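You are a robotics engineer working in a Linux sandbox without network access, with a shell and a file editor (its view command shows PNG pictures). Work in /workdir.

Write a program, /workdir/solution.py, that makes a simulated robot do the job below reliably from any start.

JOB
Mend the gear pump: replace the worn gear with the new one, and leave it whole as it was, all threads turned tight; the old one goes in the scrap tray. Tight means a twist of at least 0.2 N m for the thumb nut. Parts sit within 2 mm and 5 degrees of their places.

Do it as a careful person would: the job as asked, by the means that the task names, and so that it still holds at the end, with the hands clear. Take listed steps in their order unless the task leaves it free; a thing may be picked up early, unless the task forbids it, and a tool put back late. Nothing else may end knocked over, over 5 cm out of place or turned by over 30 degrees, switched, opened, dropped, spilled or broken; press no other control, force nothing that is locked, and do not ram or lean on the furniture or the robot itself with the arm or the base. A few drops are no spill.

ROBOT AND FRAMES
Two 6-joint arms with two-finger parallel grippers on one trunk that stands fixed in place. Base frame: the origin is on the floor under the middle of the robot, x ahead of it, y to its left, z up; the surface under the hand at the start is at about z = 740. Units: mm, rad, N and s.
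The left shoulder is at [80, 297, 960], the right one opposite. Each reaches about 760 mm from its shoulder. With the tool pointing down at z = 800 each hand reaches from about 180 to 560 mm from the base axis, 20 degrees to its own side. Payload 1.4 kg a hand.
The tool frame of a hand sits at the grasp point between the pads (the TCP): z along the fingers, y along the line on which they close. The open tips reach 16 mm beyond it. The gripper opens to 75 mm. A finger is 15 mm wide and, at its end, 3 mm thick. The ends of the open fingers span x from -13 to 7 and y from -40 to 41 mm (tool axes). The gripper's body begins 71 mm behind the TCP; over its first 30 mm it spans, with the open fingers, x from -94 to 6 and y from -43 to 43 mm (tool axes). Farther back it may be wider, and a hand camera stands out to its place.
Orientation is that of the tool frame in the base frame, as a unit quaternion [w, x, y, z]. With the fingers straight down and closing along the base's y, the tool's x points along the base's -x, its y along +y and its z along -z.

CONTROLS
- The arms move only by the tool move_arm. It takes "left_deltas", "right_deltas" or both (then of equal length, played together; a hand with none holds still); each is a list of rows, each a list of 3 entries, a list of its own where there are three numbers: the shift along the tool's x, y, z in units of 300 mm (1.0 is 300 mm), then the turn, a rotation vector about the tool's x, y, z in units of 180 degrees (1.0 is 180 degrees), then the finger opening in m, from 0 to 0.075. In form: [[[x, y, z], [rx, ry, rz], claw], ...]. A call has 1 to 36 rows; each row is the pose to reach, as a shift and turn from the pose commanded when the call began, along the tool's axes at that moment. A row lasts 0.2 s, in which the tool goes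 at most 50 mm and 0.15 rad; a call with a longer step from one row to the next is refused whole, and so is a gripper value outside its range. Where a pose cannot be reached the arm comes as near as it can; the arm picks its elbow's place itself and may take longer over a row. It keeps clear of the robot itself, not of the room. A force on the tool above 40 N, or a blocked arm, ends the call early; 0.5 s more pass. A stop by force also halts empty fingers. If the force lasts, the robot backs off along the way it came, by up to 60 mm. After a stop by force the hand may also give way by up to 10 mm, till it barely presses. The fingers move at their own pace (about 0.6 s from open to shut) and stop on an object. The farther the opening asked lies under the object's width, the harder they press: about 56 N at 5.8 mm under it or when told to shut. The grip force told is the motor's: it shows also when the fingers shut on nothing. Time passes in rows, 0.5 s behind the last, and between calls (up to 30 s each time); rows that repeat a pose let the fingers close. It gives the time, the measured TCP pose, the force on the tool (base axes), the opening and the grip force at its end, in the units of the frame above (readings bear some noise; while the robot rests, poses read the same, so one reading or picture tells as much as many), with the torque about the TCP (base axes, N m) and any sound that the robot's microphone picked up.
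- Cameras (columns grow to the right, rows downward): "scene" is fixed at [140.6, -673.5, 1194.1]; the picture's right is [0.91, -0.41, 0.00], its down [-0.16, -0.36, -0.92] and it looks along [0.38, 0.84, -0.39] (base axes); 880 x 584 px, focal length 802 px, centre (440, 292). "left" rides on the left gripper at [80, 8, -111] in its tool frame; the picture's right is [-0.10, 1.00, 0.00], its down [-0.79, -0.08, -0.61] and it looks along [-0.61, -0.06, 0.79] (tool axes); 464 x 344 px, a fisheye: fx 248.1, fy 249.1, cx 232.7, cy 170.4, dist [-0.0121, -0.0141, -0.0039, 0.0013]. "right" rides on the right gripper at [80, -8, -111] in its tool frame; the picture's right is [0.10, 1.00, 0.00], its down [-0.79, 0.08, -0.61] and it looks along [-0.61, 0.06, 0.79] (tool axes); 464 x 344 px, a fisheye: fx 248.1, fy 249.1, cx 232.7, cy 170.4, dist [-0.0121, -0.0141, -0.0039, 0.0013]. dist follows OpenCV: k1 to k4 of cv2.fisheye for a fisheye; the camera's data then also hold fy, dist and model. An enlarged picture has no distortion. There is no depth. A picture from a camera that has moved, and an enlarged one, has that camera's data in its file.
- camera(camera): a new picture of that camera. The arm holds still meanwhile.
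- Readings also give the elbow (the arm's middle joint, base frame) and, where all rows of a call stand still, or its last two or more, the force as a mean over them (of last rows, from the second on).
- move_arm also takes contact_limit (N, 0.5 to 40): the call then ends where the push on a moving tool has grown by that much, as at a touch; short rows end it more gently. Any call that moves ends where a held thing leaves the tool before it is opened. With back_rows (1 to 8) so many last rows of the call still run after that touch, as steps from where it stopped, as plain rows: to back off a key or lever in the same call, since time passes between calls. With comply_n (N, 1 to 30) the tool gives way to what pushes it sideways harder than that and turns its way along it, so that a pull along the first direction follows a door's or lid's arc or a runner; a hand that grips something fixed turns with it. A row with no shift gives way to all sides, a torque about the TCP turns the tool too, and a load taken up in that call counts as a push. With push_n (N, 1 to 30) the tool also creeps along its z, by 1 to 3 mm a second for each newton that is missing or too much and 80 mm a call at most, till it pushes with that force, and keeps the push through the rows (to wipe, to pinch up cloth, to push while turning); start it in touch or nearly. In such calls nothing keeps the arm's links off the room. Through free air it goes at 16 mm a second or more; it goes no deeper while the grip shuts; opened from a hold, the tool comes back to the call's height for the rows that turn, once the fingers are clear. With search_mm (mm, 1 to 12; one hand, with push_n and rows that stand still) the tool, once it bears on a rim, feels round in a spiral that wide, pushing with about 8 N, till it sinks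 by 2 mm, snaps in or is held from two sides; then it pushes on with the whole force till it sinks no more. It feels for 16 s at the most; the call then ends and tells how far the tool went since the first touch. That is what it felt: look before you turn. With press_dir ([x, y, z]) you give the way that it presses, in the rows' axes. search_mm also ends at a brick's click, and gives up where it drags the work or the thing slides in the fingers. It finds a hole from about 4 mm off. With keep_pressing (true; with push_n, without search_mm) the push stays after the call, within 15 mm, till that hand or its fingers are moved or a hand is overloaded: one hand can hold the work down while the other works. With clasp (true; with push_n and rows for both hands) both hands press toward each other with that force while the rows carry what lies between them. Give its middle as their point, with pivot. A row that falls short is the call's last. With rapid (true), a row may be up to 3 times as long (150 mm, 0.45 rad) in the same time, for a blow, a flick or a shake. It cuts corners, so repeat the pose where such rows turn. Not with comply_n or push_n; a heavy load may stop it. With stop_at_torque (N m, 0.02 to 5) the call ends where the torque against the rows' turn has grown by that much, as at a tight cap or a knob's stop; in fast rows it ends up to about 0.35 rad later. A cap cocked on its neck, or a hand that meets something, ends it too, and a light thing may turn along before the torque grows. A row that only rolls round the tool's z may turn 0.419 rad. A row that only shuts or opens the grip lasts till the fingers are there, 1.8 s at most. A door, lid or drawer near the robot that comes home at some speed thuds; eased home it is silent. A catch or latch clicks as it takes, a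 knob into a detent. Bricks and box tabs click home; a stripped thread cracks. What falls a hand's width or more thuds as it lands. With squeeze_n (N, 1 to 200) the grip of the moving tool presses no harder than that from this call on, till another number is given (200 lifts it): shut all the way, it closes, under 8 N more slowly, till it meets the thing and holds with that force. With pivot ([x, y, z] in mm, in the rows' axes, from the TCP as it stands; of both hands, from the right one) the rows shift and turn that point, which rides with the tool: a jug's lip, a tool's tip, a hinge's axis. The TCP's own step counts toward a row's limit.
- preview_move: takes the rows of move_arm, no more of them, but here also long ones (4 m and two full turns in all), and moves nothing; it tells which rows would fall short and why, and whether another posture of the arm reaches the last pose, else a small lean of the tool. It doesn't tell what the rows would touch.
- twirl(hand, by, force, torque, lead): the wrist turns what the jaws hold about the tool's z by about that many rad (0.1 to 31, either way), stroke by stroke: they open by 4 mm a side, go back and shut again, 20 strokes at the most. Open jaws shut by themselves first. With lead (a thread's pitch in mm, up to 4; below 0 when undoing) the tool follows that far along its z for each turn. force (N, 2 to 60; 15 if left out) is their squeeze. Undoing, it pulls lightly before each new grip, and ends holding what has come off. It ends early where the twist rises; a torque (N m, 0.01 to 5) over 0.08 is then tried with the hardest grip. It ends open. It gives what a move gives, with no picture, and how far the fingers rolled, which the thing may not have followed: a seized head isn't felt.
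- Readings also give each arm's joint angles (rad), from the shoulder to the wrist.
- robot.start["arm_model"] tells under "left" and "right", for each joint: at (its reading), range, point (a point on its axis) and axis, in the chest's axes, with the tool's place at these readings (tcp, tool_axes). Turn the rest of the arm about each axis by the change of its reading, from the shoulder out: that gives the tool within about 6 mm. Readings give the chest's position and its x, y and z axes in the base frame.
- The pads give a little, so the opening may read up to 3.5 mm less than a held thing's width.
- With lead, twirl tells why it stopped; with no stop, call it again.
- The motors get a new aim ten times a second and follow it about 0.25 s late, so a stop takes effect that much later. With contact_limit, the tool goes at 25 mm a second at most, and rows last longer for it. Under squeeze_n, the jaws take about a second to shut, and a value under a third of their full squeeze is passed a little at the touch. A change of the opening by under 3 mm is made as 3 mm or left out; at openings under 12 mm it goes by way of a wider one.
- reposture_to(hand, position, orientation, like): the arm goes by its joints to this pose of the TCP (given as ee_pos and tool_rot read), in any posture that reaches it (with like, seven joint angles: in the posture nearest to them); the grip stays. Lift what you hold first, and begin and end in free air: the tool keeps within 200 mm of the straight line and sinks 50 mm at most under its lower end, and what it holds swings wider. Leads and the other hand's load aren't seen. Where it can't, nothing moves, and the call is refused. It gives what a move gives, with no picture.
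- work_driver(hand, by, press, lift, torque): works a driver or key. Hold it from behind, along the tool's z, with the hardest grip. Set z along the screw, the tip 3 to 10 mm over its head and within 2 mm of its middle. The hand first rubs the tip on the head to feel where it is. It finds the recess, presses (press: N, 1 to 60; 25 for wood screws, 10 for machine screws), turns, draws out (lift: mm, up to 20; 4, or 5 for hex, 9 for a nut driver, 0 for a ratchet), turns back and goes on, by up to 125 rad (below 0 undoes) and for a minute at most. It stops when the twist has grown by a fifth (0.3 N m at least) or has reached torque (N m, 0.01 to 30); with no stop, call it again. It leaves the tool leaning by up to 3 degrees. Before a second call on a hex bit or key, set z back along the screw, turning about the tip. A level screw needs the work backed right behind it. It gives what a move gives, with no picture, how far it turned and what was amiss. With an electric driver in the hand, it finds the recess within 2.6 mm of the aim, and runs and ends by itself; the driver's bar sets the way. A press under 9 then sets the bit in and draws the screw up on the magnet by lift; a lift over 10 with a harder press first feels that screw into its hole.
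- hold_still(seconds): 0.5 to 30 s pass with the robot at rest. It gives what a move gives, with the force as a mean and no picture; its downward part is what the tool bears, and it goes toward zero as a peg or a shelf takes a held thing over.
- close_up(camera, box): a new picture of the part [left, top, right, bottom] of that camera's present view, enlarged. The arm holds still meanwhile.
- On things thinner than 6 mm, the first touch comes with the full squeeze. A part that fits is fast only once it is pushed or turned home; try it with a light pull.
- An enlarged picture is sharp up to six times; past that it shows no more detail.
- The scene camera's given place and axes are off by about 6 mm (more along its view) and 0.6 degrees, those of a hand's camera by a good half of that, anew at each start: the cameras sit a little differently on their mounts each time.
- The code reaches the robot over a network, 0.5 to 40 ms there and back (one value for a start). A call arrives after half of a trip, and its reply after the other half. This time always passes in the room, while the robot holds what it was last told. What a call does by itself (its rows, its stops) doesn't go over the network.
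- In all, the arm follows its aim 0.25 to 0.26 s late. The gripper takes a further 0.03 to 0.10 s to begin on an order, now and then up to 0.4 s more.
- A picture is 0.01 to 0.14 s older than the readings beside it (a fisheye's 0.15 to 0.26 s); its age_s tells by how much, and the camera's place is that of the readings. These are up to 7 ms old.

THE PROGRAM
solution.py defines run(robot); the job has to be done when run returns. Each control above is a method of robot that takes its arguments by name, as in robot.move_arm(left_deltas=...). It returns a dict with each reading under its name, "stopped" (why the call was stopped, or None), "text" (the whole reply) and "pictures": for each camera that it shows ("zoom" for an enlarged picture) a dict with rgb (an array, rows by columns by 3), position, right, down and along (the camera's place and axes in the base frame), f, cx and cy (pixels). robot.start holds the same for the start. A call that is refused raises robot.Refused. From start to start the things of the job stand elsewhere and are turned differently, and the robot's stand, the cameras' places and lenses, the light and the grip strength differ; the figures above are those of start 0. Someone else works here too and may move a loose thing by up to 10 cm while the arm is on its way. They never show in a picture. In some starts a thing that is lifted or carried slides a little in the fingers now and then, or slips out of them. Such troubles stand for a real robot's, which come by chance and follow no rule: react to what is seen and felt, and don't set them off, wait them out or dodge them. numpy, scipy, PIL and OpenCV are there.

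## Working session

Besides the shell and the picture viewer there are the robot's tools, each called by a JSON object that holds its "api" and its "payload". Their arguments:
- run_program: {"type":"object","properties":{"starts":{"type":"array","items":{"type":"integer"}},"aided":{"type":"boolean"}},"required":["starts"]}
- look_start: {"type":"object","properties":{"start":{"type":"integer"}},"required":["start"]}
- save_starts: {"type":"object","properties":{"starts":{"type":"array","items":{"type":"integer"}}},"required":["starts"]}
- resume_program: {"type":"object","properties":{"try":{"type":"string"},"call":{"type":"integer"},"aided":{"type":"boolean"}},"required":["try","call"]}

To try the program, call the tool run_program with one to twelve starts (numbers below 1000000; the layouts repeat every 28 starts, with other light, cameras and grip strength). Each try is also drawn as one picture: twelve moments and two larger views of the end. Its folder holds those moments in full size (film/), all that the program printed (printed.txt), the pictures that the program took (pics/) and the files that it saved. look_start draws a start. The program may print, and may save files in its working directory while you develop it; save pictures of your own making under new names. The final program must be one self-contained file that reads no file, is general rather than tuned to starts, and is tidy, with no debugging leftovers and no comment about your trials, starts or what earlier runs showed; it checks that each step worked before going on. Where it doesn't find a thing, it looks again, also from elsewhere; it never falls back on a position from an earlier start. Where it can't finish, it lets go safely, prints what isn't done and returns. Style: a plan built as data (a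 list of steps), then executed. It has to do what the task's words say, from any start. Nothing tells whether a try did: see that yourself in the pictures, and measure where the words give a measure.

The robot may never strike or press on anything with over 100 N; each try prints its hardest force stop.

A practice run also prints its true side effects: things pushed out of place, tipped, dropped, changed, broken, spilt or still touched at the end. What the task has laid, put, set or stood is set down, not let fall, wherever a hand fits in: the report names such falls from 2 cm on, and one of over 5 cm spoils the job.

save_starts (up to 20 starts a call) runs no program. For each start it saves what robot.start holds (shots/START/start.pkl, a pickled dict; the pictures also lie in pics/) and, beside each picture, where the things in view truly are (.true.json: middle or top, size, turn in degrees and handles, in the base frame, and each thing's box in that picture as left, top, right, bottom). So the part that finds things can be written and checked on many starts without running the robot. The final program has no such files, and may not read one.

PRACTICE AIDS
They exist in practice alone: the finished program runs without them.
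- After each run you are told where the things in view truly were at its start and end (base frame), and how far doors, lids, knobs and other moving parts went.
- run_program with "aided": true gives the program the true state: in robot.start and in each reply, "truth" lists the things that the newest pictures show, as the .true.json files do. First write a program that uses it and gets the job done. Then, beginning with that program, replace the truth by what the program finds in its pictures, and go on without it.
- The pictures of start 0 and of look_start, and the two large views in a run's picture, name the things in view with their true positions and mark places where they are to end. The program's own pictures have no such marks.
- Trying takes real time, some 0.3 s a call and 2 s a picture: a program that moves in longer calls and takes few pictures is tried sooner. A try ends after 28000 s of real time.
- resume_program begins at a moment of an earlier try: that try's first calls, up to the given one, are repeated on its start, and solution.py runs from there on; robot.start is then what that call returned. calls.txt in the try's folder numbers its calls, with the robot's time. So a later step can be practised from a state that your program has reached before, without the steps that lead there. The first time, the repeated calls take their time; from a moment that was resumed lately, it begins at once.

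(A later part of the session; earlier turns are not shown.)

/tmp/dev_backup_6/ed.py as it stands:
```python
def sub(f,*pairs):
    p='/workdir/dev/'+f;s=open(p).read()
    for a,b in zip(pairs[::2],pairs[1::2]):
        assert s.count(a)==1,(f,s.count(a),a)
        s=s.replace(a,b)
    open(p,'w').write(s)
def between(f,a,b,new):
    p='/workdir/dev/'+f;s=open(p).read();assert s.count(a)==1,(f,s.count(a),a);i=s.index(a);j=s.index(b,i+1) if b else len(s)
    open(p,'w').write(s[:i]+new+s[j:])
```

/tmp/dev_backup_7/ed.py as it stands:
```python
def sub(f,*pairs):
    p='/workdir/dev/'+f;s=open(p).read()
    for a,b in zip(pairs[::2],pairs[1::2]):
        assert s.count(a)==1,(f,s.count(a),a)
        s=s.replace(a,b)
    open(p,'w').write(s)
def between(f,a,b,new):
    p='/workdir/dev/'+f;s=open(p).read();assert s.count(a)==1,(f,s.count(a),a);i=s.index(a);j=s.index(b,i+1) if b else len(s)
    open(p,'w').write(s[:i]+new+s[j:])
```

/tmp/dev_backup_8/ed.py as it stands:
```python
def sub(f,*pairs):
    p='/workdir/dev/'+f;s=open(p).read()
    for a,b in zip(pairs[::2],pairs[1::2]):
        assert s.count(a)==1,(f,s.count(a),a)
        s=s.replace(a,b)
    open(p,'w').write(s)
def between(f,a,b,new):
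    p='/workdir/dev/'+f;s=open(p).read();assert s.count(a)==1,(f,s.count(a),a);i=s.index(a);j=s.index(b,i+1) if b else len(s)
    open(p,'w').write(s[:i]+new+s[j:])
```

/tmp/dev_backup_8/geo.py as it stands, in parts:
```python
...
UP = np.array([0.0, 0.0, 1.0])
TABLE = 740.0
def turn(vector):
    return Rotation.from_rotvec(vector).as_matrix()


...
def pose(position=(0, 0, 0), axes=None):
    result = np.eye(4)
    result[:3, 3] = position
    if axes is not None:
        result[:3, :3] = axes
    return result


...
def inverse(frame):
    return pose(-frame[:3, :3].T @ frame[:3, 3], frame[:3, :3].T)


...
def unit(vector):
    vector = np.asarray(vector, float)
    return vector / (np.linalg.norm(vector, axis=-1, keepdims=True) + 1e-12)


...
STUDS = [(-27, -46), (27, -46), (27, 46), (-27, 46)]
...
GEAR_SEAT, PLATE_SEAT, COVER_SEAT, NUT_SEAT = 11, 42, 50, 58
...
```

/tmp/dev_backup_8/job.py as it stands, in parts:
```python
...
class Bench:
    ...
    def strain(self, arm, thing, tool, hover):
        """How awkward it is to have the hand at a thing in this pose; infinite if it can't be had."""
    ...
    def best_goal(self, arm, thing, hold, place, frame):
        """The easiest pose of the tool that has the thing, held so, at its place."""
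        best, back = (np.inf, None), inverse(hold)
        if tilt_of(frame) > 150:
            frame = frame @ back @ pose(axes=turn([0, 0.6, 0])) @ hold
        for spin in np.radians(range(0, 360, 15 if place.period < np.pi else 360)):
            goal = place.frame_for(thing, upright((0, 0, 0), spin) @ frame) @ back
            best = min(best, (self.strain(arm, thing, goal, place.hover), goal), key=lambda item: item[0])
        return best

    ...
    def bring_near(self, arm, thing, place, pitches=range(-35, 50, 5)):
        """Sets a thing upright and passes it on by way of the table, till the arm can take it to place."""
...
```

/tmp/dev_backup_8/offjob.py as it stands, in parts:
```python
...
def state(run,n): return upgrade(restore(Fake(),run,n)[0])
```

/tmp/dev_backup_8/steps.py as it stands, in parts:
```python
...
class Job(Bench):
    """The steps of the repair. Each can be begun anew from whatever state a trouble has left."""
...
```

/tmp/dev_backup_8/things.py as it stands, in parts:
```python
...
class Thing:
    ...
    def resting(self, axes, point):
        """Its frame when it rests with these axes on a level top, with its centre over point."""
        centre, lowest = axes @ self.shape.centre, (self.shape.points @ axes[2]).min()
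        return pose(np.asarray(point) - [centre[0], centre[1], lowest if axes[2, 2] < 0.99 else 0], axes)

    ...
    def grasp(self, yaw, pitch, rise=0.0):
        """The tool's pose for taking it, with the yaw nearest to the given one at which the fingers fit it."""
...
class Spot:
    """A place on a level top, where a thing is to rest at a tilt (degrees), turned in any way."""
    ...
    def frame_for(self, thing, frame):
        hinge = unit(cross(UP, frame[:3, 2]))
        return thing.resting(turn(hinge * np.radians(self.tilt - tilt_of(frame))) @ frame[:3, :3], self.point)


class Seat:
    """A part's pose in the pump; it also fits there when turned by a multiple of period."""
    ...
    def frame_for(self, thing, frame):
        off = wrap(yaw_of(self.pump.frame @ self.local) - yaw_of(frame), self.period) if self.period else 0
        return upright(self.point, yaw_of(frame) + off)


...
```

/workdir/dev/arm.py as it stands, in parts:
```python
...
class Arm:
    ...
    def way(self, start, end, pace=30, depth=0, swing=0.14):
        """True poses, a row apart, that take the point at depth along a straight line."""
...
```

```bash
cd /workdir/runs/059_start172; cat log.txt | cut -c1-160 | grep -v 'closed on'
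```

```text
MARK call 252 t 0 next step 6
STEP 6 take off thumb nut 3 call 252 t 0
sweep [ 20.   -95.09  44.91]
  sight 0.62 668 corr [-3.1 -0.4 -2.4  0.5  0.4 -0.3]
    settle 0 True [-1.9 -0.6 -1.6 -0.3  0.   0.3] trim [ 1.1 -1.2 -1.2  0.   0.1 -0.4]
    settle 1 True [-2.   0.7 -0.2  0.1  0.2  0. ] trim [ 2.4 -2.6 -0.7 -0.2  0.  -0.1]
    settle 1 True [-1.1  0.6  0.1  0.2  0.2  0. ] trim [ 1.3 -2.  -1.4 -0.1  0.2 -0.1]
  stroke z 58.4 rose -0.2 [-1.8  0.  -1.  -0.5  0.8 -0.8] [-2.2  1.2  0.2] [ 0.17  0.43 -0.06]
    settle 0 True [-0.7  1.8 -0.3 -0.1  0.2 -0.1] trim [ 1.3 -2.  -1.4 -0.1  0.2 -0.1]
  stroke z 58.8 rose 0.0 [ 0.1  2.  -1.   0.2  0.4 -0.2] [ 1.  -0.7  1.1] [0.05 0.12 0.  ]
    settle 0 True [-0.9  1.7 -0.3 -0.1  0.2 -0.1] trim [ 1.3 -2.  -1.4 -0.1  0.2 -0.1]
  stroke z 59.2 rose 0.2 [ 0.8  2.  -2.3  0.1  0.3 -0.3] [-2.1  1.3  0.8] [0.11 0.3  0.01]
    settle 0 True [ 0.4  2.3  0.4 -0.3 -0.1 -0.1] trim [ 1.3 -2.  -1.4 -0.1  0.2 -0.1]
  stroke z 59.6 rose -0.3 [ 0.5  2.5 -1.1  0.1  0.2 -0.3] [0.  1.1 0.3] [ 0.2   0.4  -0.04]
    settle 0 True [-0.3  1.9  2.  -0.1 -0.3  0.1] trim [ 1.3 -2.  -1.4 -0.1  0.2 -0.1]
  stroke z 59.9 rose 0.4 [ 0.3  1.5 -2.6 -0.   0.5 -0.3] [ 8.7 -4.5  0.3] [0.17 0.31 0.  ]
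    settle 0 True [-0.8  2.5 -0.6  0.1  0.4 -0. ] trim [ 1.3 -2.  -1.4 -0.1  0.2 -0.1]
  stroke z 60.3 rose -0.0 [ 0.3  2.5 -0.3  0.3  0.2 -0.1] [-1.   1.9  0.4] [ 0.13  0.27 -0.07]
    settle 0 True [ 0.1  1.4  0.7  0.   0.3 -0.2] trim [ 1.3 -2.  -1.4 -0.1  0.2 -0.1]
  stroke z 60.7 rose 0.1 [ 0.3  2.3 -0.7  0.2  0.4  0.1] [10.  -6.2  0.6] [-0.01  0.06 -0.06]
    settle 3 True [ 2.4  0.4  2.1 -0.1 -0.4  0.3] trim [ 1.3 -0.4  1.2 -0.1 -0.  -0.1]
  stroke z 61.1 rose 0.2 [-1.   0.5 -3.3 -0.1  0.5 -0.2] [-0.6  1.  -0.3] [-0.06  0.02 -0.05]
    settle 1 True [ 0.4 -0.1 -2.  -0.1 -0.2 -0.2] trim [ 1.4 -0.9 -0.8 -0.2 -0.  -0.3]
  stroke z 61.5 rose -0.1 [-0.3  1.8  1.6  0.2  0.2 -0.5] [-0.1  0.8 -2.7] [-0.06 -0.04 -0.09]
    settle 0 True [ 1.4  0.7  0.3  0.   0.3 -0.2] trim [ 1.4 -0.9 -0.8 -0.2 -0.  -0.3]
  stroke z 61.9 rose 0.1 [ 0.3  1.4 -0.7 -0.   0.3 -0.6] [ 2.1 -0.1 -3.1] [ 0.08  0.22 -0.07]
    settle 0 True [ 0.6  0.6 -0.7  0.1  0.1 -0.3] trim [ 1.4 -0.9 -0.8 -0.2 -0.  -0.3]
  stroke z 62.3 rose 0.1 [ 0.2  1.7  0.4 -0.   0.1 -0.7] [-1.   0.6 -2.9] [ 0.21  0.3  -0.03]
    settle 0 True [ 0.1  1.2 -1.  -0.   0.1 -0.1] trim [ 1.4 -0.9 -0.8 -0.2 -0.  -0.3]
  stroke z 62.7 rose 0.1 [ 0.4  1.9 -0.5  0.  -0.  -0.9] [-2.1  1.3 -4.1] [ 0.24  0.28 -0.04]
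    settle 0 True [ 0.9  0.7 -0.2  0.2 -0.   0.3] trim [ 1.4 -0.9 -0.8 -0.2 -0.  -0.3]
  stroke z 63.0 rose 0.2 [-0.   1.8 -0.   0.3 -0.1 -0.8] [-1.7  1.  -3.2] [ 0.21  0.35 -0.08]
    settle 1 True [ 0.6  1.   1.  -0.1  0.1  0.1] trim [ 0.1  0.9 -2.7 -0.1  0.4 -0.3]
  stroke z 63.4 rose 0.2 [-0.3  2.3 -1.4 -0.2  0.4 -0.8] [ 3.9 -2.8 -1.6] [ 0.27  0.35 -0.02]
    settle 0 True [ 1.2 -1.1  1.3 -0.1 -0.3 -0.2] trim [ 0.1  0.9 -2.7 -0.1  0.4 -0.3]
  stroke z 63.8 rose 0.3 [-0.6  1.5 -1.4 -0.4  0.7 -0.6] [ 4.2 -2.  -1.6] [-0.05  0.11 -0.03]
    settle 0 True [ 1.8 -0.7  1.7  0.1 -0.   0.1] trim [ 0.1  0.9 -2.7 -0.1  0.4 -0.3]
  stroke z 64.2 rose 12.1 [ 3.4  1.  10.2 -0.8 -1.1 -0.5] [-1.7  0.4  0.8] [-0.07  0.    0.02]
    settle 1 True [-0.5 -2.  -1.9  0.2 -0.2  0.2] trim [ 1.8 -0.7  3.5 -0.2 -0.2 -0.1]
  held thumb nut 0.76 119 moved [ 3.3  0.  -1.   0.1 -0.3 -0.4] tilt 0.1 w 24.9
    settle 1 True [ 1.7  0.1 -0.9  0.1 -0.2  0.1] trim [ 3.3 -1.   0.4 -0.2 -0.2 -0.1]
  down [-2.2  0.7 -3.4 -0.2  0.3  0.1] [ 2.4 -0.4 -2. ]
MARK call 340 t 696.4 next step 7
STEP 7 take off thumb nut 4 call 340 t 696.4
sweep [ 30.   -63.09  16.91]
  sight 0.64 647 corr [ 1.5 -1.2  0.7 -0.1 -0.4  0. ]
    settle 0 True [-1.8 -1.2 -2.4  0.   0.7 -0.2] trim [ 3.3 -1.   0.4 -0.2 -0.2 -0.1]
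    settle 1 True [-2.2 -0.6 -0.   0.1  0.5 -0. ] trim [ 1.2 -1.5 -1.3 -0.2  0.2 -0.3]
    settle 0 True [-1.  -0.8  0.   0.   0.1 -0.1] trim [ 1.2 -1.5 -1.3 -0.2  0.2 -0.3]
  stroke z 58.2 rose 0.2 [-0.6 -1.2 -0.2 -0.3  0.4 -0.9] [-10.4   6.9   0.4] [ 0.05  0.07 -0.09]
    settle 0 True [ 1.4  1.3  0.9  0.2 -0.   0.1] trim [ 1.2 -1.5 -1.3 -0.2  0.2 -0.3]
  stroke z 58.4 rose 0.2 [ 1.7 -0.6 -1.   0.1 -0.3 -0.7] [-2.7  1.5  0.1] [ 0.24  0.08 -0.03]
    settle 0 True [ 0.8  1.4  1.2 -0.  -0.1  0.2] trim [ 1.2 -1.5 -1.3 -0.2  0.2 -0.3]
  stroke z 58.7 rose 0.9 [ 1.7 -0.8 -1.3 -0.1 -0.1 -1. ] [ 8.4 -3.8 -0.4] [ 0.19  0.23 -0.11]
    settle 0 True [ 0.5  1.7 -0.2 -0.   0.3  0.2] trim [ 1.2 -1.5 -1.3 -0.2  0.2 -0.3]
  stroke z 58.9 rose -0.1 [ 2.1  0.1 -0.8 -0.1 -0.5 -1. ] [-3.3  1.5 -0.2] [ 0.18 -0.04 -0.08]
    settle 0 True [ 0.8  2.6  0.8  0.1 -0.1 -0.1] trim [ 1.2 -1.5 -1.3 -0.2  0.2 -0.3]
  stroke z 59.1 rose 0.3 [ 2.6  0.1 -0.9 -0.  -0.4 -0.8] [-1.9  1.8  1.4] [ 0.24  0.1  -0.03]
    settle 0 True [ 0.6  1.8  1.1  0.1 -0.1  0.1] trim [ 1.2 -1.5 -1.3 -0.2  0.2 -0.3]
  stroke z 59.3 rose -0.1 [ 2.  -0.  -1.4  0.1 -0.2 -0.8] [-8.   4.5 -0.1] [ 0.09 -0.1  -0.05]
    settle 0 True [0.7 1.2 0.4 0.  0.  0.3] trim [ 1.2 -1.5 -1.3 -0.2  0.2 -0.3]
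  stroke z 59.5 rose 0.2 [ 2.1 -0.4 -0.5 -0.  -0.4 -0.8] [-2.5  1.   0.8] [ 0.26  0.19 -0.05]
    settle 0 True [ 0.8  2.6  1.5  0.2 -0.   0. ] trim [ 1.2 -1.5 -1.3 -0.2  0.2 -0.3]
  stroke z 59.8 rose -0.5 [ 3.1  0.5 -1.8  0.  -0.3 -1. ] [-7.9  4.8  0.2] [ 0.28  0.01 -0.07]
    settle 0 True [ 0.4  2.3  0.6 -0.  -0.1  0.1] trim [ 1.2 -1.5 -1.3 -0.2  0.2 -0.3]
  stroke z 60.0 rose 0.2 [ 2.1 -0.5 -1.1 -0.1  0.1 -1. ] [ 0.3 -0.1  0.4] [ 0.2   0.18 -0.07]
    settle 0 True [ 0.6  2.6 -0.1  0.2  0.1 -0.2] trim [ 1.2 -1.5 -1.3 -0.2  0.2 -0.3]
  stroke z 60.2 rose 0.2 [ 2.6 -0.1 -0.3  0.1 -0.3 -0.7] [-2.8  2.1 -0.1] [ 0.14 -0.06 -0.07]
    settle 0 True [ 0.5  1.2  0.5  0.2 -0.3  0. ] trim [ 1.2 -1.5 -1.3 -0.2  0.2 -0.3]
  stroke z 60.4 rose 0.7 [ 1.  -1.  -0.1 -0.   0.1 -0.6] [ 4.4 -2.   0.3] [ 0.08  0.07 -0.06]
    settle 0 True [ 0.5  2.  -0.2  0.2 -0.   0.1] trim [ 1.2 -1.5 -1.3 -0.2  0.2 -0.3]
  stroke z 60.6 rose 0.2 [ 2.2 -0.5  0.1  0.2 -0.4 -0.8] [-0.1  0.9  0. ] [ 0.17  0.18 -0.05]
    settle 0 True [ 0.2  2.2  1.   0.1 -0.2 -0. ] trim [ 1.2 -1.5 -1.3 -0.2  0.2 -0.3]
  stroke z 60.9 rose -0.1 [ 2.2 -0.4 -0.9 -0.1 -0.3 -0.7] [-1.6  1.  -0.2] [ 0.2  -0.02 -0.06]
    settle 0 True [ 1.   1.7  0.9  0.1 -0.1 -0. ] trim [ 1.2 -1.5 -1.3 -0.2  0.2 -0.3]
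  stroke z 61.1 rose -0.1 [ 1.2 -0.  -0.8  0.1 -0.3 -1. ] [ 3.  -1.5  0.9] [ 0.23  0.17 -0.08]
    settle 1 True [-0.4  0.5  1.4  0.1 -0.1  0.1] trim [ 1.7  1.8 -1.1 -0.1  0.2 -0.1]
  stroke z 61.3 rose 0.1 [ 2.5  0.5 -1.9 -0.2  0.1 -0.3] [-10.5   4.9  -4. ] [ 0.03 -0.08 -0.07]
    settle 0 True [-0.3  0.2 -0.6  0.1  0.1 -0.3] trim [ 1.7  1.8 -1.1 -0.1  0.2 -0.1]
  stroke z 61.5 rose 0.1 [ 1.8 -0.4  0.8 -0.2 -0.1 -0.5] [-4.7  2.5 -4.6] [ 0.03 -0.04 -0.08]
    settle 0 True [-0.1 -0.9 -0.1 -0.1 -0.  -0.3] trim [ 1.7  1.8 -1.1 -0.1  0.2 -0.1]
  stroke z 61.7 rose 1.5 [ 0.7 -0.6  1.5 -0.4  0.  -0.9] [ 2.3 -0.4 -5.2] [ 0.05  0.09 -0.11]
    settle 0 True [-0.5  0.1 -1.6 -0.1 -0.  -0.3] trim [ 1.7  1.8 -1.1 -0.1  0.2 -0.1]
  stroke z 62.0 rose 0.1 [ 2.   0.2  1.6 -0.  -0.1 -0.9] [-8.6  4.6 -4.6] [ 0.02 -0.1  -0.11]
    settle 0 True [-0.5  0.3 -0.3 -0.1 -0.  -0.3] trim [ 1.7  1.8 -1.1 -0.1  0.2 -0.1]
  stroke z 62.2 rose 0.7 [ 2.2  0.4  0.7 -0.3 -0.3 -0.7] [ 0.4 -0.7 -4.2] [ 0.14  0.05 -0.05]
    settle 0 True [ 0.4 -1.4  0.3 -0.   0.1 -0.4] trim [ 1.7  1.8 -1.1 -0.1  0.2 -0.1]
  stroke z 62.4 rose 0.3 [ 1.   0.3 -0.  -0.3  0.1 -0.7] [-11.9   5.9  -4.3] [-0.02 -0.13 -0.09]
    settle 0 True [ 0.3 -0.6 -1.  -0.  -0.1 -0.3] trim [ 1.7  1.8 -1.1 -0.1  0.2 -0.1]
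  stroke z 62.6 rose 0.7 [ 1.2 -0.1  1.  -0.3  0.1 -0.7] [ 0.4 -0.4 -4.1] [ 0.25  0.23 -0.07]
    settle 0 True [-0.3 -0.6 -0.6 -0.1  0.  -0.2] trim [ 1.7  1.8 -1.1 -0.1  0.2 -0.1]
  stroke z 62.8 rose 0.7 [ 1.6  0.6  1.  -0.3  0.  -0.6] [-1.   0.7 -3.6] [ 0.19  0.04 -0.03]
    settle 0 True [-0.8 -0.9  0.2 -0.  -0.  -0.1] trim [ 1.7  1.8 -1.1 -0.1  0.2 -0.1]
  stroke z 63.1 rose 0.7 [ 1.7  0.3  0.1 -0.4  0.2 -0.6] [-1.8  1.4 -4. ] [ 0.08 -0.01 -0.02]
    settle 0 True [-0.2 -0.5 -1.4  0.1 -0.1 -0.2] trim [ 1.7  1.8 -1.1 -0.1  0.2 -0.1]
  stroke z 63.3 rose 0.4 [ 2.1  1.   1.9 -0.4  0.1 -0.8] [-2.3  1.  -3.4] [ 0.19  0.16 -0.08]
    settle 0 True [ 0.  -0.8 -0.5  0.1 -0.3 -0.2] trim [ 1.7  1.8 -1.1 -0.1  0.2 -0.1]
  stroke z 63.5 rose -0.0 [ 1.4  1.3  0.4 -0.5  0.4 -0.8] [-11.3   5.9  -4. ] [ 0.    0.   -0.09]
    settle 0 True [-0.8 -1.3 -1.5  0.1  0.  -0.3] trim [ 1.7  1.8 -1.1 -0.1  0.2 -0.1]
  stroke z 63.7 rose 0.9 [ 1.3  0.9  1.9 -0.4  0.1 -0.8] [ 4.8 -2.  -2.9] [ 0.05  0.13 -0.04]
    settle 0 True [-0.6 -0.7  0.   0.1  0.  -0.3] trim [ 1.7  1.8 -1.1 -0.1  0.2 -0.1]
  stroke z 63.9 rose 0.9 [ 1.4  0.3  0.9 -0.4  0.1 -0.5] [-2.3  1.1 -3.7] [ 0.15  0.08 -0.02]
    settle 0 True [-0.1 -0.5 -1.3  0.1  0.  -0.3] trim [ 1.7  1.8 -1.1 -0.1  0.2 -0.1]
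  stroke z 64.2 rose 13.0 [ 5.5  2.2 14.  -0.5 -1.4 -0.1] [-2.6  2.4 -1.4] [-0.04  0.02 -0.05]
    settle 1 True [-0.6 -1.9  3.3 -0.2 -0.3  0.1] trim [ 1.5 -0.8  3.1 -0.3 -0.4 -0. ]
  held thumb nut 0.79 121 moved [ 2.3  0.1 -1.1  0.1 -0.9 -0. ] tilt 0.7 w 24.6
    settle 1 True [ 1.2 -0.   0.2  0.3 -0.3 -0.2] trim [ 4.8  0.2  0.7 -0.1 -0.5 -0.1]
  down [-0.6 -1.1 -2.6 -0.2  0.5  0.1] [ 0.2 -0.6  0.6]
MARK call 471 t 950.0 next step 8
```

```bash
cd /workdir/runs; sed -n '294,316p' 056_start178/log.txt | cut -c1-170; echo; sed -n '585,730p' 056_start181/log.txt | grep -v 'settle\|colour' | cut -c1-170
```

```text
STEP 9 take off the wear plate call 450 t 933.2
  relay wear plate by left to [600. 416. 740.] 0 cost 2.27 [-90.13  25.  ] (5.5, 56, 3.5, False, 0, 0, 20, 0) goal pitch 25.0
  sight 0.71 666 corr [ 0.2 -0.7  0.5 -0.1 -0.1 -0.1]
    settle 1 True [-1.3 -2.4  0.3 -0.4  0.5 -0.1] trim [ 0.8  0.2 -3.8  0.1 -0.1  0.1]
  sight 0.67 699 corr [-0.1  0.2  0.1  0.1  0.   0. ]
    settle 0 True [-1.  -1.5 -0.2 -0.4  0.5 -0. ] trim [ 0.8  0.2 -3.8  0.1 -0.1  0.1]
    settle 5 True [-0.7  0.7 -0.7 -0.  -0.   0. ] trim [-0.7 -1.5 -3.8 -0.3  0.4  0.2]
  closed on wear plate w 55.7 F [-5.1  1.6 -0.2] [-0.11 -1.11  0.28]
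  lifted [-0.6  0.1  0.8  0.   0.2 -0. ] [ 0.1  0.  -5.2]
  lifted [-1.1  0.2  1.1  0.   0.3 -0.1] [-5.4  0.9 -9.7]
  lifted [-1.   0.2  1.4  0.3  0.3  0. ] [ -8.8  -0.2 -12.5]
TROUBLE the wear plate did not come up
  relay wear plate by left to [600. 416. 740.] 0 cost 4.27 [-90.13  25.  ] (5.5, 56, 3.5, False, 0, 0, 20, 0) goal pitch 25.0
  sight 0.69 663 corr [-0.2 -0.5 -0.5  0.   0.  -0.1]
    settle 0 True [-0.   1.2 -0.5  0.2  0.   0.2] trim [-0.7 -1.5 -3.8 -0.3  0.4  0.2]
  sight 0.66 686 corr [ 0.  -0.3  0.3  0.  -0.  -0. ]
    settle 0 True [ 0.3  1.4 -0.3  0.2  0.   0.2] trim [-0.7 -1.5 -3.8 -0.3  0.4  0.2]
    settle 4 True [-0.9 -0.1 -0.5  0.1 -0.1  0.1] trim [ 1.   1.3 -2.2  0.1  0.1  0.1]
  closed on wear plate w 54.7 F [-3.4  0.1 -0.2] [-0.03  0.   -0.01]
  lifted [-0.5  0.  11.   0.   0.1 -0.1] [-0.9 -0.2 -1.1]
    settle 1 True [-1.   0.2 -1.2  0.2  0.  -0. ] trim [ 2.   1.1  1.1  0.1 -0.1  0.1]
   SLIP wear plate at [560.59 242.04 829.24] since 9.9 from [540.2  180.32 782.  ] call 493
TROUBLE the wear plate slipped out of the fingers

STEP 16 screw on thumb nut 1 call 955 t 1651.8
  direct thumb nut cost inf [0. 0.]
  relay thumb nut by left to [400. 368. 740.] 71 cost 0.77 [30.25 10.  ] (19.5, 25, 8, False, 0, 0, 20, 0) goal pitch 10.0
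  look thumb nut True 0.73 121/121 at [427.24 472.79 750.9 ] tilt 71 yaw 61
  look thumb nut True 0.72 121/120 at [428.3  471.21 749.75] tilt 72 yaw 62
  closed on thumb nut w 24.4 F [-1.9 -1.3  1.5] [ 0.03 -0.03 -0.02]
  lifted [-3.5 -1.8  8.5 -0.4  0.7 -0. ] [ 0.3  0.1 -1.7]
  held thumb nut 0.77 89 moved [-0.8 -0.2  1.  -0.   0.2  0.1] tilt 71.5 w 24.4
  down [ 0.3 -0.4  0.4  0.1 -0.2 -0. ] [1.1 0.2 2.1]
  look thumb nut True 0.76 117/116 at [383.09 363.34 750.17] tilt 71 yaw 48
  direct thumb nut cost inf [0. 0.]
  relay thumb nut by left to [400. 368. 740.] 71 cost 0.74 [15.64 10.  ] (19.5, 25, 8, False, 0, 0, 20, 0) goal pitch 10.0
  look thumb nut True 0.74 120/121 at [384.13 363.72 747.32] tilt 72 yaw 49
  look thumb nut True 0.77 121/121 at [383.47 363.76 748.37] tilt 72 yaw 48
  closed on thumb nut w 24.2 F [-0.2 -0.4  0.9] [-0.02  0.02  0.04]
  lifted [-1.4 -0.4 11.5 -0.1  0.6 -0. ] [ 0.7  0.  -1.4]
  held thumb nut 0.78 88 moved [ 0.4 -0.3  1.  -0.   0.   0. ] tilt 71.0 w 24.2
  down [-0.3 -0.1  0.1  0.1 -0.1 -0.1] [-0.2 -0.2  1.5]
  look thumb nut True 0.77 117/116 at [382.43 363.29 750.37] tilt 71 yaw 48
  direct thumb nut cost inf [0. 0.]
  relay thumb nut by left to [400. 368. 740.] 71 cost 0.75 [15.53 10.  ] (19.5, 25, 8, False, 0, 0, 20, 0) goal pitch 10.0
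  look thumb nut True 0.75 121/122 at [383.53 364.17 747.37] tilt 72 yaw 49
  look thumb nut True 0.76 121/121 at [382.59 364.31 748.37] tilt 72 yaw 48
  closed on thumb nut w 24.4 F [-0.4  0.5  1.1] [ 0.04 -0.01  0.01]
  lifted [-4.  -0.9 10.  -0.2  0.7 -0. ] [ 0.4 -0.9 -1.5]
  held thumb nut 0.74 87 moved [ 0.3 -0.  -0.3  0.   1.1  0. ] tilt 72.5 w 24.4
  down [-0.   0.5  1.   0.2 -0.1 -0.2] [0.8 0.4 1.8]
  look thumb nut True 0.75 117/116 at [383.85 364.23 749.93] tilt 71 yaw 48
  direct thumb nut cost inf [0. 0.]
  relay thumb nut by left to [400. 368. 740.] 71 cost 0.75 [15.7 10. ] (19.5, 25, 8, False, 0, 0, 20, 0) goal pitch 10.0
  look thumb nut True 0.75 121/121 at [384.77 365.19 747.49] tilt 72 yaw 49
  look thumb nut True 0.78 121/121 at [383.89 365.28 748.23] tilt 72 yaw 49
  closed on thumb nut w 24.4 F [-0.1 -0.6  1.9] [0.   0.03 0.03]
  lifted [-3.9 -0.8 10.2 -0.1  0.7 -0. ] [ 0.3 -0.4 -2. ]
  held thumb nut 0.77 88 moved [0.2 0.  0.1 0.  0.4 0.4] tilt 71.7 w 24.4
  down [ 0.3  0.8  0.8  0.3 -0.1  0.2] [-1.8 -0.1  2.4]
  look thumb nut True 0.75 119/117 at [383.51 364.76 750.02] tilt 71 yaw 49
  direct thumb nut cost inf [0. 0.]
  relay thumb nut by left to [400. 368. 740.] 71 cost 0.74 [15.93 10.  ] (19.5, 25, 8, False, 0, 0, 20, 0) goal pitch 10.0
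  look thumb nut True 0.75 118/119 at [384.54 365.58 747.48] tilt 71 yaw 50
  look thumb nut True 0.75 121/121 at [383.59 365.89 748.39] tilt 72 yaw 50
  closed on thumb nut w 24.4 F [-0.7 -0.9  0.9] [ 0.04 -0.05  0.02]
  lifted [-2.9 -1.  11.4 -0.1  0.6 -0.1] [-0.3 -0.8 -1.8]
  held thumb nut 0.79 89 moved [-0.  -0.2  0.8 -0.   0.5  0. ] tilt 71.7 w 24.4
  down [ 0.6  0.3  0.1  0.4 -0.2  0.1] [-0.2  0.2  2.9]
  look thumb nut True 0.75 119/119 at [383.45 364.36 750.08] tilt 71 yaw 50
  direct thumb nut cost inf [0. 0.]
  relay thumb nut by left to [400. 368. 740.] 71 cost 0.74 [15.99 10.  ] (19.5, 25, 8, False, 0, 0, 20, 0) goal pitch 10.0
  look thumb nut True 0.73 122/122 at [384.38 365.04 747.75] tilt 73 yaw 50
  look thumb nut True 0.76 120/120 at [383.62 364.96 748.33] tilt 72 yaw 50
  closed on thumb nut w 24.4 F [4.2 0.8 0.5] [-0.07  0.09  0.03]
  lifted [-1.8 -1.  10.9 -0.1  0.6 -0.1] [ 0.8  0.7 -2.9]
  held thumb nut 0.79 88 moved [-0.  -0.  -0.1 -0.   0.7  0.3] tilt 71.6 w 24.2
  down [ 0.6 -0.2  0.6  0.1 -0.3 -0.2] [-3.6 -0.6  2.5]
  look thumb nut True 0.75 119/119 at [384.25 363.58 749.87] tilt 71 yaw 50
  direct thumb nut cost inf [0. 0.]
  relay thumb nut by left to [400. 368. 740.] 71 cost 0.74 [15.93 10.  ] (19.5, 25, 8, False, 0, 0, 20, 0) goal pitch 10.0
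  look thumb nut True 0.74 122/122 at [385.2  364.19 747.21] tilt 73 yaw 50
  look thumb nut True 0.76 121/121 at [384.35 364.5  748.31] tilt 72 yaw 50
  closed on thumb nut w 24.4 F [1.4 0.3 1.1] [0.06 0.1  0.  ]
  lifted [-3.6 -1.5 10.5 -0.1  0.4 -0. ] [-3.4  0.2 -0.6]
  held thumb nut 0.76 89 moved [ 0.  -0.1  0.5 -0.   0.3  0.2] tilt 72.0 w 24.4
  down [-0.6 -0.5  0.3  0.  -0.2 -0. ] [0.2 0.1 3. ]
  look thumb nut True 0.75 119/119 at [382.47 363.58 750.21] tilt 71 yaw 50
  drag [398.83 368.23 769.09] [ 6.08 34.47  0.  ] 29.091212836243244 1.2722218725854067e-14 [ 0.  0. -1.]
  sight 0.50 646 corr [ 1.3 -0.6  0.2 -0.2 -0.2  0.2]
  dragged [ -2.3  31.9 -17.8  -0.2   1.7   0.1] [-5.8 -3.1  0.7]
TROUBLE neither arm can bring the thumb nut to its place
  look thumb nut True 0.71 123/127 at [382.31 366.24 751.31] tilt 70 yaw 21
  direct thumb nut cost inf [0. 0.]
  relay thumb nut by left to [440. 484. 740.] 0 cost 7.33 [ 23.32 -25.  ] (19.5, 25, 8, False, 0, 0, 20, 0) goal pitch 45.0
  look thumb nut True 0.74 162/162 at [380.68 363.49 752.95] tilt 72 yaw 21
  look thumb nut True 0.75 162/162 at [380.78 363.69 753.19] tilt 72 yaw 22
  closed on thumb nut w 24.4 F [-3.8 -1.4  0. ] [ 0.02 -0.01  0.03]
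  lifted [-1.2 -0.4  9.  -0.2  0.6  0. ] [-0.9  0.3 -1.5]
  held thumb nut 0.76 125 moved [-0.2 -0.   0.6  0.1 -0.4 -0.4] tilt 0.5 w 24.4
  down [ 0.3 -0.3  1.4  0.3 -0.4 -0.1] [ 0.8 -0.6  2.2]
  look thumb nut True 0.82 132/132 at [442.17 483.9  742.99] tilt 0 yaw 21
  direct thumb nut cost 0.96 [30.02 15.  ]
```

```bash
cd /workdir/dev; cat things.py; cat offjob.py off.py
```

```text
# ---------------------------------------------------------------- things

# A grip suits a range of tilts (degrees). The fingers open by play more than its width, close at a height on the
# thing's axis or by aside beside it, across that axis unless endwise, and their tips reach below that point.
# Where the hand can't lean as it should, they may meet a flat thing at a slant, or roll about a round one (degrees).
Grip = namedtuple("Grip", "tilts height width below endwise aside slant play roll", defaults=[False, 0, 0, 20, 0])
NUT_GRIPS = [Grip((0, 135), 19.5, 25, 8), Grip((135, 180), 7, 15, 5), Grip((15, 150), 19.5, 25, 3), Grip((55, 125), 12, 24, 7, True)]
GEAR_GRIPS = [Grip((0, 60), 46, 12, 11), Grip((60, 180), 21, 41, 10), Grip((15, 130), 44, 12, 4), Grip((40, 180), 21, 41, 3),
              Grip((120, 180), 5, 12, 3)]
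PLATE_GRIPS = [Grip((0, 90), 5.5, 56, 3.5), Grip((10, 90), 4, 56, 3, slant=14), Grip((20, 90), 4, 56, 3, slant=26),
               Grip((0, 90), 5.5, 56, 3.5, aside=22), Grip((0, 90), 5.5, 56, 3.5, aside=-22)]
COVER_GRIPS = [Grip((0, 90), 18.5, 26, 8.5), *PLATE_GRIPS, Grip((90, 180), 4, 56, 8, aside=14), Grip((90, 180), 4, 56, 4, slant=20)]

# tint: hue against the table's (redness, blueness); period: the turn after which it looks the same;
# rests: the tilts in which it can lie; topples: tilts from which it sinks to one of those; weight in N;
# grips: the best first; entry: how far it slides into its seat; tinted: the heights between which it has its tint.
Kind = namedtuple("Kind", "shape tint period rests topples weight grips entry tinted", defaults=[(0,), (), 0, [None], 0, (-1, 99)])
BLUE, RED, BRASS, BROWN, BEIGE, GREY = (-0.08, 0.12), (0.3, -0.02), (0.07, -0.22), (0.15, -0.15), (0.05, -0.11), None
KINDS = {
    "pump": Kind(HOUSING, BLUE, np.pi),
    "gear holder": Kind(HOLDER, BLUE, np.pi),
    "scrap tray": Kind(TRAY, RED, np.pi),
    "cover": Kind(COVER, GREY, np.pi, (0, 180), (20, 72), 5.0, COVER_GRIPS, 20),
    "wear plate": Kind(PLATE, BEIGE, np.pi, (0,), (20,), 1.0, PLATE_GRIPS, 28),
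    "thumb nut": Kind(NUT, BRASS, 0, (0, 71, 90, 180), (108,), 0.6, NUT_GRIPS, 12),
    "worn gear": Kind(GEAR, BROWN, np.pi / 6, (0, 38, 90, 123), (108,), 2.3, GEAR_GRIPS, 20),
}
KINDS["new gear"] = KINDS["worn gear"]._replace(tint=BRASS, tinted=(10.5, 31.5))
KINDS["sound gear"] = KINDS["worn gear"]._replace(tint=GREY)
TURNED_OVER = pose([0, 0, 8], turn([0, np.pi, 0]))


class Thing:
    """frame is where it was last seen, and seat its pose in the pump for as long as it sits there.

    It is astray from a fall till it rests on the bare table or in the hand again.
    """

    def __init__(self, name, seat=None):
        self.name, self.kind, self.seat = name, KINDS[name], seat
        self.shape, self.round = self.kind.shape, self.kind.period < 1
        self.parts = [(self.shape, pose())]
        self.frame, self.grip = None, self.kind.grips[0]
        self.lost, self.astray = seat is None, False
        self.failed_grasps, self.pulls = [], []

    @property
    def middle(self):
        return apply(self.frame, self.shape.centre)

    @property
    def face_up(self):
        """Its frame, turned over if it lies upside down."""
        return self.frame @ TURNED_OVER if tilt_of(self.frame) > 90 else self.frame

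    def seen_at(self, frame):
        """Notes its frame; of the two that look alike for a flat thing, the one that is less turned."""
        if self.frame is not None and not self.round and frame[:2, 1] @ self.frame[:2, 1] < 0:
            frame = frame @ upright((0, 0, 0), np.pi)
        self.frame, self.lost = frame, False

    def resting(self, axes, point):
        """Its frame when it rests with these axes on a level top, with its centre over point."""
        centre, lowest = axes @ self.shape.centre, (self.shape.points @ axes[2]).min()
        return pose(np.asarray(point) - [centre[0], centre[1], lowest if axes[2, 2] < 0.99 else 0], axes)

    def poses(self, point):
        """All the ways in which it may rest at a point, in coarse steps."""
        for tilt in np.radians(self.kind.rests):
            yaws = np.radians(range(0, 360, 15)) if np.sin(tilt) > 0.1 else [0]
            for yaw in yaws:
                for phase in np.arange(0, self.kind.period or 0.1, np.radians(15 if yaw or tilt else 7.5)):
                    yield self.resting(turn([0, 0, yaw]) @ turn([0, tilt, 0]) @ turn([0, 0, phase]), point)

    def tumbles(self):
        """All the ways in which a fall may have left it turned, in coarse steps."""
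        for tilt in np.radians(range(0, 181 if self.round else 76, 15)):
            for lean in np.linspace(0, 2 * np.pi, max(1, int(24 * np.sin(tilt))), endpoint=False):
                for spin in np.arange(0, max(self.kind.period - 0.1, 0.1), np.radians(15)):
                    yield turn([tilt * np.cos(lean), tilt * np.sin(lean), 0]) @ turn([0, 0, spin])

    def cloud(self, frame):
        return apply(frame, np.vstack([apply(place, shape.points[::3]) for shape, place in self.parts]))

    def grips(self):
        """The grips that suit it as it lies: with wide open fingers first, then for tight places."""
        suited = [grip for grip in self.kind.grips if grip.tilts[0] <= tilt_of(self.frame) <= grip.tilts[1]]
        rolls = (0, -20, 20, -40, 40) if self.round and 15 < tilt_of(self.frame) < 165 else (0,)
        return [grip._replace(play=play, roll=roll) for roll in rolls for grip in suited for play in (20, 9)]

    def opening(self):
        return min(75, self.grip.width + self.grip.play)

    def grasp(self, yaw, pitch, rise=0.0):
        """The tool's pose for taking it, with the yaw nearest to the given one at which the fingers fit it."""
        grip, lean, slant = self.grip, None, 0
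        if not self.round:
            slant = np.clip(np.arcsin(self.face_up[2, 0]), -np.radians(grip.slant), np.radians(grip.slant))
            face = self.face_up @ pose(axes=turn([0, slant, 0]))
            yaw += wrap(yaw_of(face) + np.pi / 2 - yaw, np.pi)
            lean = face[:3, :3] @ turn([0, 0, -yaw_of(face)]) if tilt_of(face) > 3 else None
        elif 15 < tilt_of(self.frame) < 165:
            yaw += wrap(np.arctan2(self.frame[1, 2], self.frame[0, 2]) + grip.endwise * np.pi / 2 - yaw, np.pi)
            lean = turn(self.frame[:3, 2] * np.radians(grip.roll))
        below = grip.below + grip.width / 2 * abs(np.sin(slant))
        depth = 16 - (below - max(6.5 * np.sin(pitch), -4 * np.sin(pitch))) / np.cos(pitch)
        point = [-grip.aside * np.cos(yaw), -grip.aside * np.sin(yaw), rise]
        return pose(apply(self.frame, [0, 0, grip.height]), lean) @ tool_pose(point, yaw, pitch, depth)


class Spot:
    """A place on a level top, where a thing is to rest at a tilt (degrees), turned in any way."""

    period, hover = 0, 30

    def __init__(self, point, tilt=0):
        self.point, self.tilt = np.array(point, float), tilt

    def frame_for(self, thing, frame):
        hinge = unit(cross(UP, frame[:3, 2]))
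        return thing.resting(turn(hinge * np.radians(self.tilt - tilt_of(frame))) @ frame[:3, :3], self.point)


class Seat:
    """A part's pose in the pump; it also fits there when turned by a multiple of period."""

    def __init__(self, pump, local, period):
        self.pump, self.local, self.period = pump, local, period
        self.hover = 80 - local[2, 3]

    @property
    def point(self):
        return apply(self.pump.frame, self.local[:3, 3])

    def frame_for(self, thing, frame):
        off = wrap(yaw_of(self.pump.frame @ self.local) - yaw_of(frame), self.period) if self.period else 0
        return upright(self.point, yaw_of(frame) + off)


# ---------------------------------------------------------------- the table from above

CELL = 4.0
CELLS = np.stack(np.meshgrid(np.arange(160, 740, CELL), np.arange(-620, 640, CELL), [TABLE], indexing="ij"), -1)[:, :, 0]


def log_colours(view):
    return np.log(cv2.GaussianBlur(view.rgb.astype(np.float32), (0, 0), 0.8) + 8)


def uncovered(view, clouds):
    """For each pixel, whether none of the convex clouds of points covers it."""
    free = np.ones(view.rgb.shape[:2], np.uint8)
    for cloud in clouds:
        cv2.fillConvexPoly(free, cv2.convexHull(np.rint(view.project(cloud)).astype(np.int32)), 0)
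    return cv2.erode(free, np.ones((7, 7), np.uint8)).astype(np.float32)


def table_colour(view, hidden):
    pixels = view.project(CELLS[8:-40:3, 50:-10:3])
    return np.median(sample(log_colours(view), pixels)[sample(uncovered(view, hidden), pixels) > 0.9], 0)


def tints(view, table, hidden=()):
    """For each pixel: redness, blueness and lightness against the table's colour, whether it is free of the
    hidden clouds, and whether glare has bleached it."""
    colour = log_colours(view) - table
    return np.dstack([colour[..., 0] - colour[..., 1], colour[..., 2] - colour[..., 1], colour.mean(2),
                      uncovered(view, hidden), (view.rgb.max(2) > 248) & (view.rgb[..., 1] > 200)]).astype(np.float32)


def from_above(view, image, height):
    return sample(image, view.project(CELLS + height * UP))


def looks_bare(tint):
    return (np.hypot(tint[..., 0], tint[..., 1]) < 0.05) & (tint[..., 2] > -0.4) & (tint[..., 2] < 0.25)


def colour_match(tint, kind):
    along = tint[..., :2] @ unit(kind.tint)
    match = np.clip(along / np.linalg.norm(kind.tint), 0, 1) * (along > 0.85 * np.hypot(tint[..., 0], tint[..., 1]))
    if kind.tint in (BRASS, BROWN):
        dull = np.degrees(np.arctan2(tint[..., 0], -tint[..., 1])) - 12 * tint[..., 2] > 40
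        match *= dull == (kind.tint is BROWN)
    return match


def tinted(points, kind):
    return points[(points[:, 2] > kind.tinted[0]) & (points[:, 2] < kind.tinted[1])]


def colour_share(views, table, thing, frame, blockers):
    """Which share of what the views show of a thing in this frame has its colour."""
    matches = [[]]
    for view in views:
        points = tinted(visible_edges(view, thing.parts, frame, blockers)[0], thing.kind)
        if len(points):
            tint = sample(tints(view, table), view.project(apply(frame, 0.8 * points + 0.2 * thing.shape.centre))[None])[0]
            match = np.hypot(tint[:, 0], tint[:, 1]) < 0.07 if thing.kind.tint is GREY else colour_match(tint, thing.kind) > 0.4
            matches.append(np.maximum(match, 0.65 * tint[:, 4]))
    return np.concatenate(matches).sum() / max(1, sum(map(len, matches)))


def likely_places(view, tint, kind, allowed, keep=3):
    """In which of the allowed cells a thing of this kind may lie, going by its colour and size: the best points first."""
    if kind.tint is GREY:
        match = np.clip(np.abs(tint[..., 2] - cv2.blur(tint[..., 2], (61, 61))) / 0.15, 0, 1)
    else:
        match = np.maximum(colour_match(tint, kind), 0.65 * tint[..., 4])
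    match = from_above(view, (match * tint[..., 3]).astype(np.float32), min(kind.shape.centre[2], 22))
    half = kind.shape.box[1, :2] - 3
    steps = np.arange(-np.ceil(half.max() / CELL) - 6, np.ceil(half.max() / CELL) + 7) * CELL
    offsets = np.stack(np.meshgrid(steps, steps, indexing="ij"), -1)
    yaws = np.radians(np.arange(-90, 90, 10)) if kind.period > 1 else [0.0]
    scores = []
    for yaw in yaws:
        beyond = (np.abs(offsets @ turn([0, 0, yaw])[:2, :2]) - half).max(-1)
        inside, around = beyond < 0, (beyond > 6) & (beyond < 20)
        scores.append(cv2.filter2D(match, -1, inside / inside.sum() - around / around.sum(), borderType=cv2.BORDER_CONSTANT))
    best = np.max(scores, 0)
    peaks = np.argwhere((best >= cv2.dilate(best, np.ones((11, 11), np.uint8))) & (best > 0.15) & allowed)
    peaks = sorted(map(tuple, peaks), key=lambda cell: -best[cell])[:keep]
    return [CELLS[cell] for cell in peaks]


def blobs(views, signs, points, size, keep=3):
    """Those of the points, at least size apart, at which most of the views' signs show the colour."""
    scores = np.zeros(len(points))
    for view, sign in zip(views, signs):
        blurred = cv2.GaussianBlur(sign.clip(0), (0, 0), size / 4 * view.scale(points.mean(0)))
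        scores += np.sqrt(ndimage.map_coordinates(blurred, view.project(points).T[::-1], order=1))
    found = []
    while len(found) < keep and scores.max() > 1.2:
        found.append(points[scores.argmax()])
        scores[np.linalg.norm(points - found[-1], axis=1) < size] = 0
    return found


def silhouette_fits(views, signs, thing, point):
    """For each way it may be turned, the frame near point in which a thing best covers its colour: (score, frame) pairs."""
    shape, half = thing.shape, int(thing.shape.radius / 2) + 4
    body = tinted(np.argwhere(shape.grid[::2, ::2, ::2])[:, ::-1] * 2 + shape.low, thing.kind) - shape.centre
    grid = np.stack(np.meshgrid(*[np.arange(-half, half + 1) * 2.0] * 2), -1)
    shifts, patches = box_points([-12] * 3, [12] * 3, [13] * 3), []
    for view, sign in zip(views, signs):
        ray = point - view.eye
        across = unit(cross(ray, view.place[:3, 1]))
        plane = np.array([across, cross(unit(ray), across)])
        patches.append((sample(sign, view.project(point + grid @ plane)), plane.T / 2, ray / (ray @ ray)))
    for axes in thing.tumbles():
        scores, turned = np.zeros(len(shifts)), body @ axes.T
        for patch, plane, depth in patches:
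            columns, rows = np.int32(turned @ plane / (1 + turned @ depth)[:, None] + half + 0.5).clip(0, 2 * half).T
            silhouette = np.zeros_like(patch)
            silhouette[rows, columns] = 1
            covered = cv2.filter2D(patch, -1, silhouette, borderType=cv2.BORDER_CONSTANT)
            scores += sample(covered, (shifts @ plane + half + 0.5)[None])[0]
        yield scores.max(), pose(point + shifts[scores.argmax()] - axes @ shape.centre, axes)


def hand_clouds(tool, opening):
    """The hand as three convex clouds of points: its body and its fingers."""
    points = hand_points(opening)
    fingers = points[(points[:, 2] > -53) & (np.abs(points[:, 1]) < opening / 2 + 25)]
    body = box_points((-98, -54, -100), (8, 54, -64), (4, 6, 2))
    return [apply(tool, cloud) for cloud in (body, fingers[fingers[:, 1] >= 0], fingers[fingers[:, 1] <= 0])]
import os
os.chdir('/tmp')
for _f in ('geo','shapes','vision','arm','things','dbg','log','job','steps','main','devrun'): exec(open('/workdir/dev/'+_f+'.py').read())
class Fake:
    start={};Refused=Exception
def state(run,n): return upgrade(restore(Fake(),run,n)[0])
import pickle,json,time,sys,glob
def load(f):
    d=json.load(open(f.replace('.png','.json')));d['rgb']=np.array(Image.open(f).convert('RGB'));return d
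def mount(sign):
    right, along = unit([-0.098 * sign, 0.9952, 0]), unit([-0.6093, -0.06 * sign, 0.7907])
    return pose([80.5, 8 * sign, -110.5], np.c_[right, np.cross(along, right), along])
def onplane(v,uv,axis,val):
    r=v.rays(np.array(uv,float));return v.eye+r*((val-v.eye[axis])/r[:,axis])[:,None]
```

```bash
cd /workdir/dev; cat > /tmp/relay.py <<'E'
exec(open('/workdir/dev/offjob.py').read())
def log(*a): pass
def fake_take(s,arm,thing,way):
    thing.grip=way.grip; s._hold=inverse(thing.grasp(way.yaw,way.pitch))@thing.frame; s._thing=thing
def fake_down(s,arm,spot,goal):
    s._thing.frame=goal@s._hold; s._trace.append((arm.side[0],spot.tilt))
    if spot.tilt in s._thing.kind.topples:
        s._thing.frame=Spot(spot.point-5*UP,90).frame_for(s._thing,s._thing.frame)
Job.take=fake_take;Job.set_down=fake_down;Job.travel=lambda *a,**k:None;Job.look=lambda *a,**k:True;Job.make_ready=lambda *a:None
def fake_drag(s,*a): s._trace.append('DRAG')
Job.drag_clear=fake_drag
rng=np.random.default_rng(1)
for run,call in (('056_start181',955),('056_start172',1596)):
  job=state(run,call)
  for name,tilts in (('nut',(71,90,180)),('gear',(38,90,123))):
    res=[];t0=time.time()
    for k in range(9):
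        job=state(run,call);thing=job.nuts[0] if name=='nut' else job.worn_gear
        p=job.pump.frame[:3,3]+[rng.uniform(-150,-70),rng.uniform(100,300)*rng.choice([-1,1]),0];p[2]=TABLE
        thing.frame=thing.resting(turn([0,0,rng.uniform(0,6.28)])@turn([0,np.radians(tilts[k%3]),0]),p);thing.lost=False;job._trace=[]
        try: job.bring_near(job.left,thing,Seat(job.pump,pose([*STUDS[0],NUT_SEAT]) if name=='nut' else pose([0,0,75]),0),[15] if name=='nut' else range(0,30,5))
        except Trouble: pass
        res.append(' '.join(x if x=='DRAG' else f'{x[0]}{x[1]}' for x in job._trace))
    print(run,name,round(time.time()-t0),res,flush=True)
E
timeout 550 python /tmp/relay.py
```

```text
056_start181 nut 102 ['l71 l71 l71 l71 l71 l71 l71 DRAG', 'DRAG', 'DRAG', 'r0', 'l71 l0', 'DRAG', 'DRAG', 'l71 l71 l71 l71 l71 l71 l71 DRAG', 'l108 l71 l0']
056_start181 gear 70 ['l0', 'l38 l0', 'l90 l38 l38 l0', 'l0', 'l38 l0', 'l90 l90 l38 l0', 'l0', 'l38 l0', 'l90 l38 l0']
```

```bash
cd /workdir/dev; python - <<'E'
exec(open('ed.py').read())
sub('job.py','''        """The easiest pose of the tool that has the thing, held so, at its place."""''',
'''        """The easiest pose of the tool that has the thing, held so, at its place.

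        A thing on its side is best laid crosswise to the arm, where the wrist can stand it up.
        """''',
'''            best = min(best, (self.strain(arm, thing, goal, place.hover), goal), key=lambda item: item[0])
''','''            lengthwise = (goal @ hold)[:2, 2] @ unit((goal[:3, 3] - arm.base)[:2])
            best = min(best, (self.strain(arm, thing, goal, place.hover) + 3 * lengthwise ** 2, goal), key=lambda item: item[0])
''')
E
sed -i "s/for run,call in .*/for run,call in ((sys.argv[1],int(sys.argv[2])),):/; s/        res.append(.*/&;print(name,tilts[k%3],p.round(),round(time.time()-t0),res[-1],flush=True)/" /tmp/relay.py
export OMP_NUM_THREADS=1; (timeout 400 python /tmp/relay.py 056_start181 955 > /tmp/a1.txt 2>&1 &  timeout 400 python /tmp/relay.py 056_start172 1596 > /tmp/a2.txt 2>&1; wait); cat /tmp/a1.txt /tmp/a2.txt
```

```text
nut 71 [428. -66. 740.] 41 l71 l71 l71 l71 l71 l71 l71 DRAG
nut 90 [413.  40. 740.] 44 DRAG
nut 180 [420.  14. 740.] 46 DRAG
nut 71 [431.  58. 740.] 49 r0
nut 90 [412. 415. 740.] 61 l71 l0
nut 180 [404.  72. 740.] 63 DRAG
nut 71 [410.  27. 740.] 66 DRAG
nut 90 [446. 432. 740.] 83 l71 l0
nut 180 [400. -70. 740.] 115 l108 l71 l0
056_start181 nut 115 ['l71 l71 l71 l71 l71 l71 l71 DRAG', 'DRAG', 'DRAG', 'r0', 'l71 l0', 'DRAG', 'DRAG', 'l71 l0', 'l108 l71 l0']
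gear 38 [437. 480. 740.] 4 l0
gear 90 [461. 332. 740.] 14 l38 l0
gear 123 [393. 453. 740.] 41 l90 l38 l0
gear 38 [435.  72. 740.] 45 l0
gear 90 [428. 475. 740.] 54 l38 l0
gear 123 [453. 461. 740.] 67 l90 l38 l0
gear 38 [452. 363. 740.] 71 l0
gear 90 [456. 496. 740.] 81 l38 l0
gear 123 [409. 326. 740.] 101 l90 l38 l0
056_start181 gear 101 ['l0', 'l38 l0', 'l90 l38 l0', 'l0', 'l38 l0', 'l90 l38 l0', 'l0', 'l38 l0', 'l90 l38 l0']
nut 71 [ 446. -166.  740.] 32 l71 l71 l71 l71 l71 l71 l71 DRAG
nut 90 [430. -60. 740.] 56 l71 l0 l0 l0 l0 l0 l0 DRAG
nut 180 [438. -86. 740.] 185 l108 l71 l0 l0 l0 l0 l0 DRAG
nut 71 [448. -42. 740.] 204 r0 l0 l0 l0 l0 l0 l0 DRAG
nut 90 [429. 315. 740.] 234 l90 l71 l0 l0 l0 l0 l0 DRAG
nut 180 [421. -28. 740.] 378 l108 l71 l0 l0 l0 l0 l0 DRAG
nut 71 [427. -73. 740.] 395 l71 l0 l0 l0 l0 l0 l0 DRAG
```

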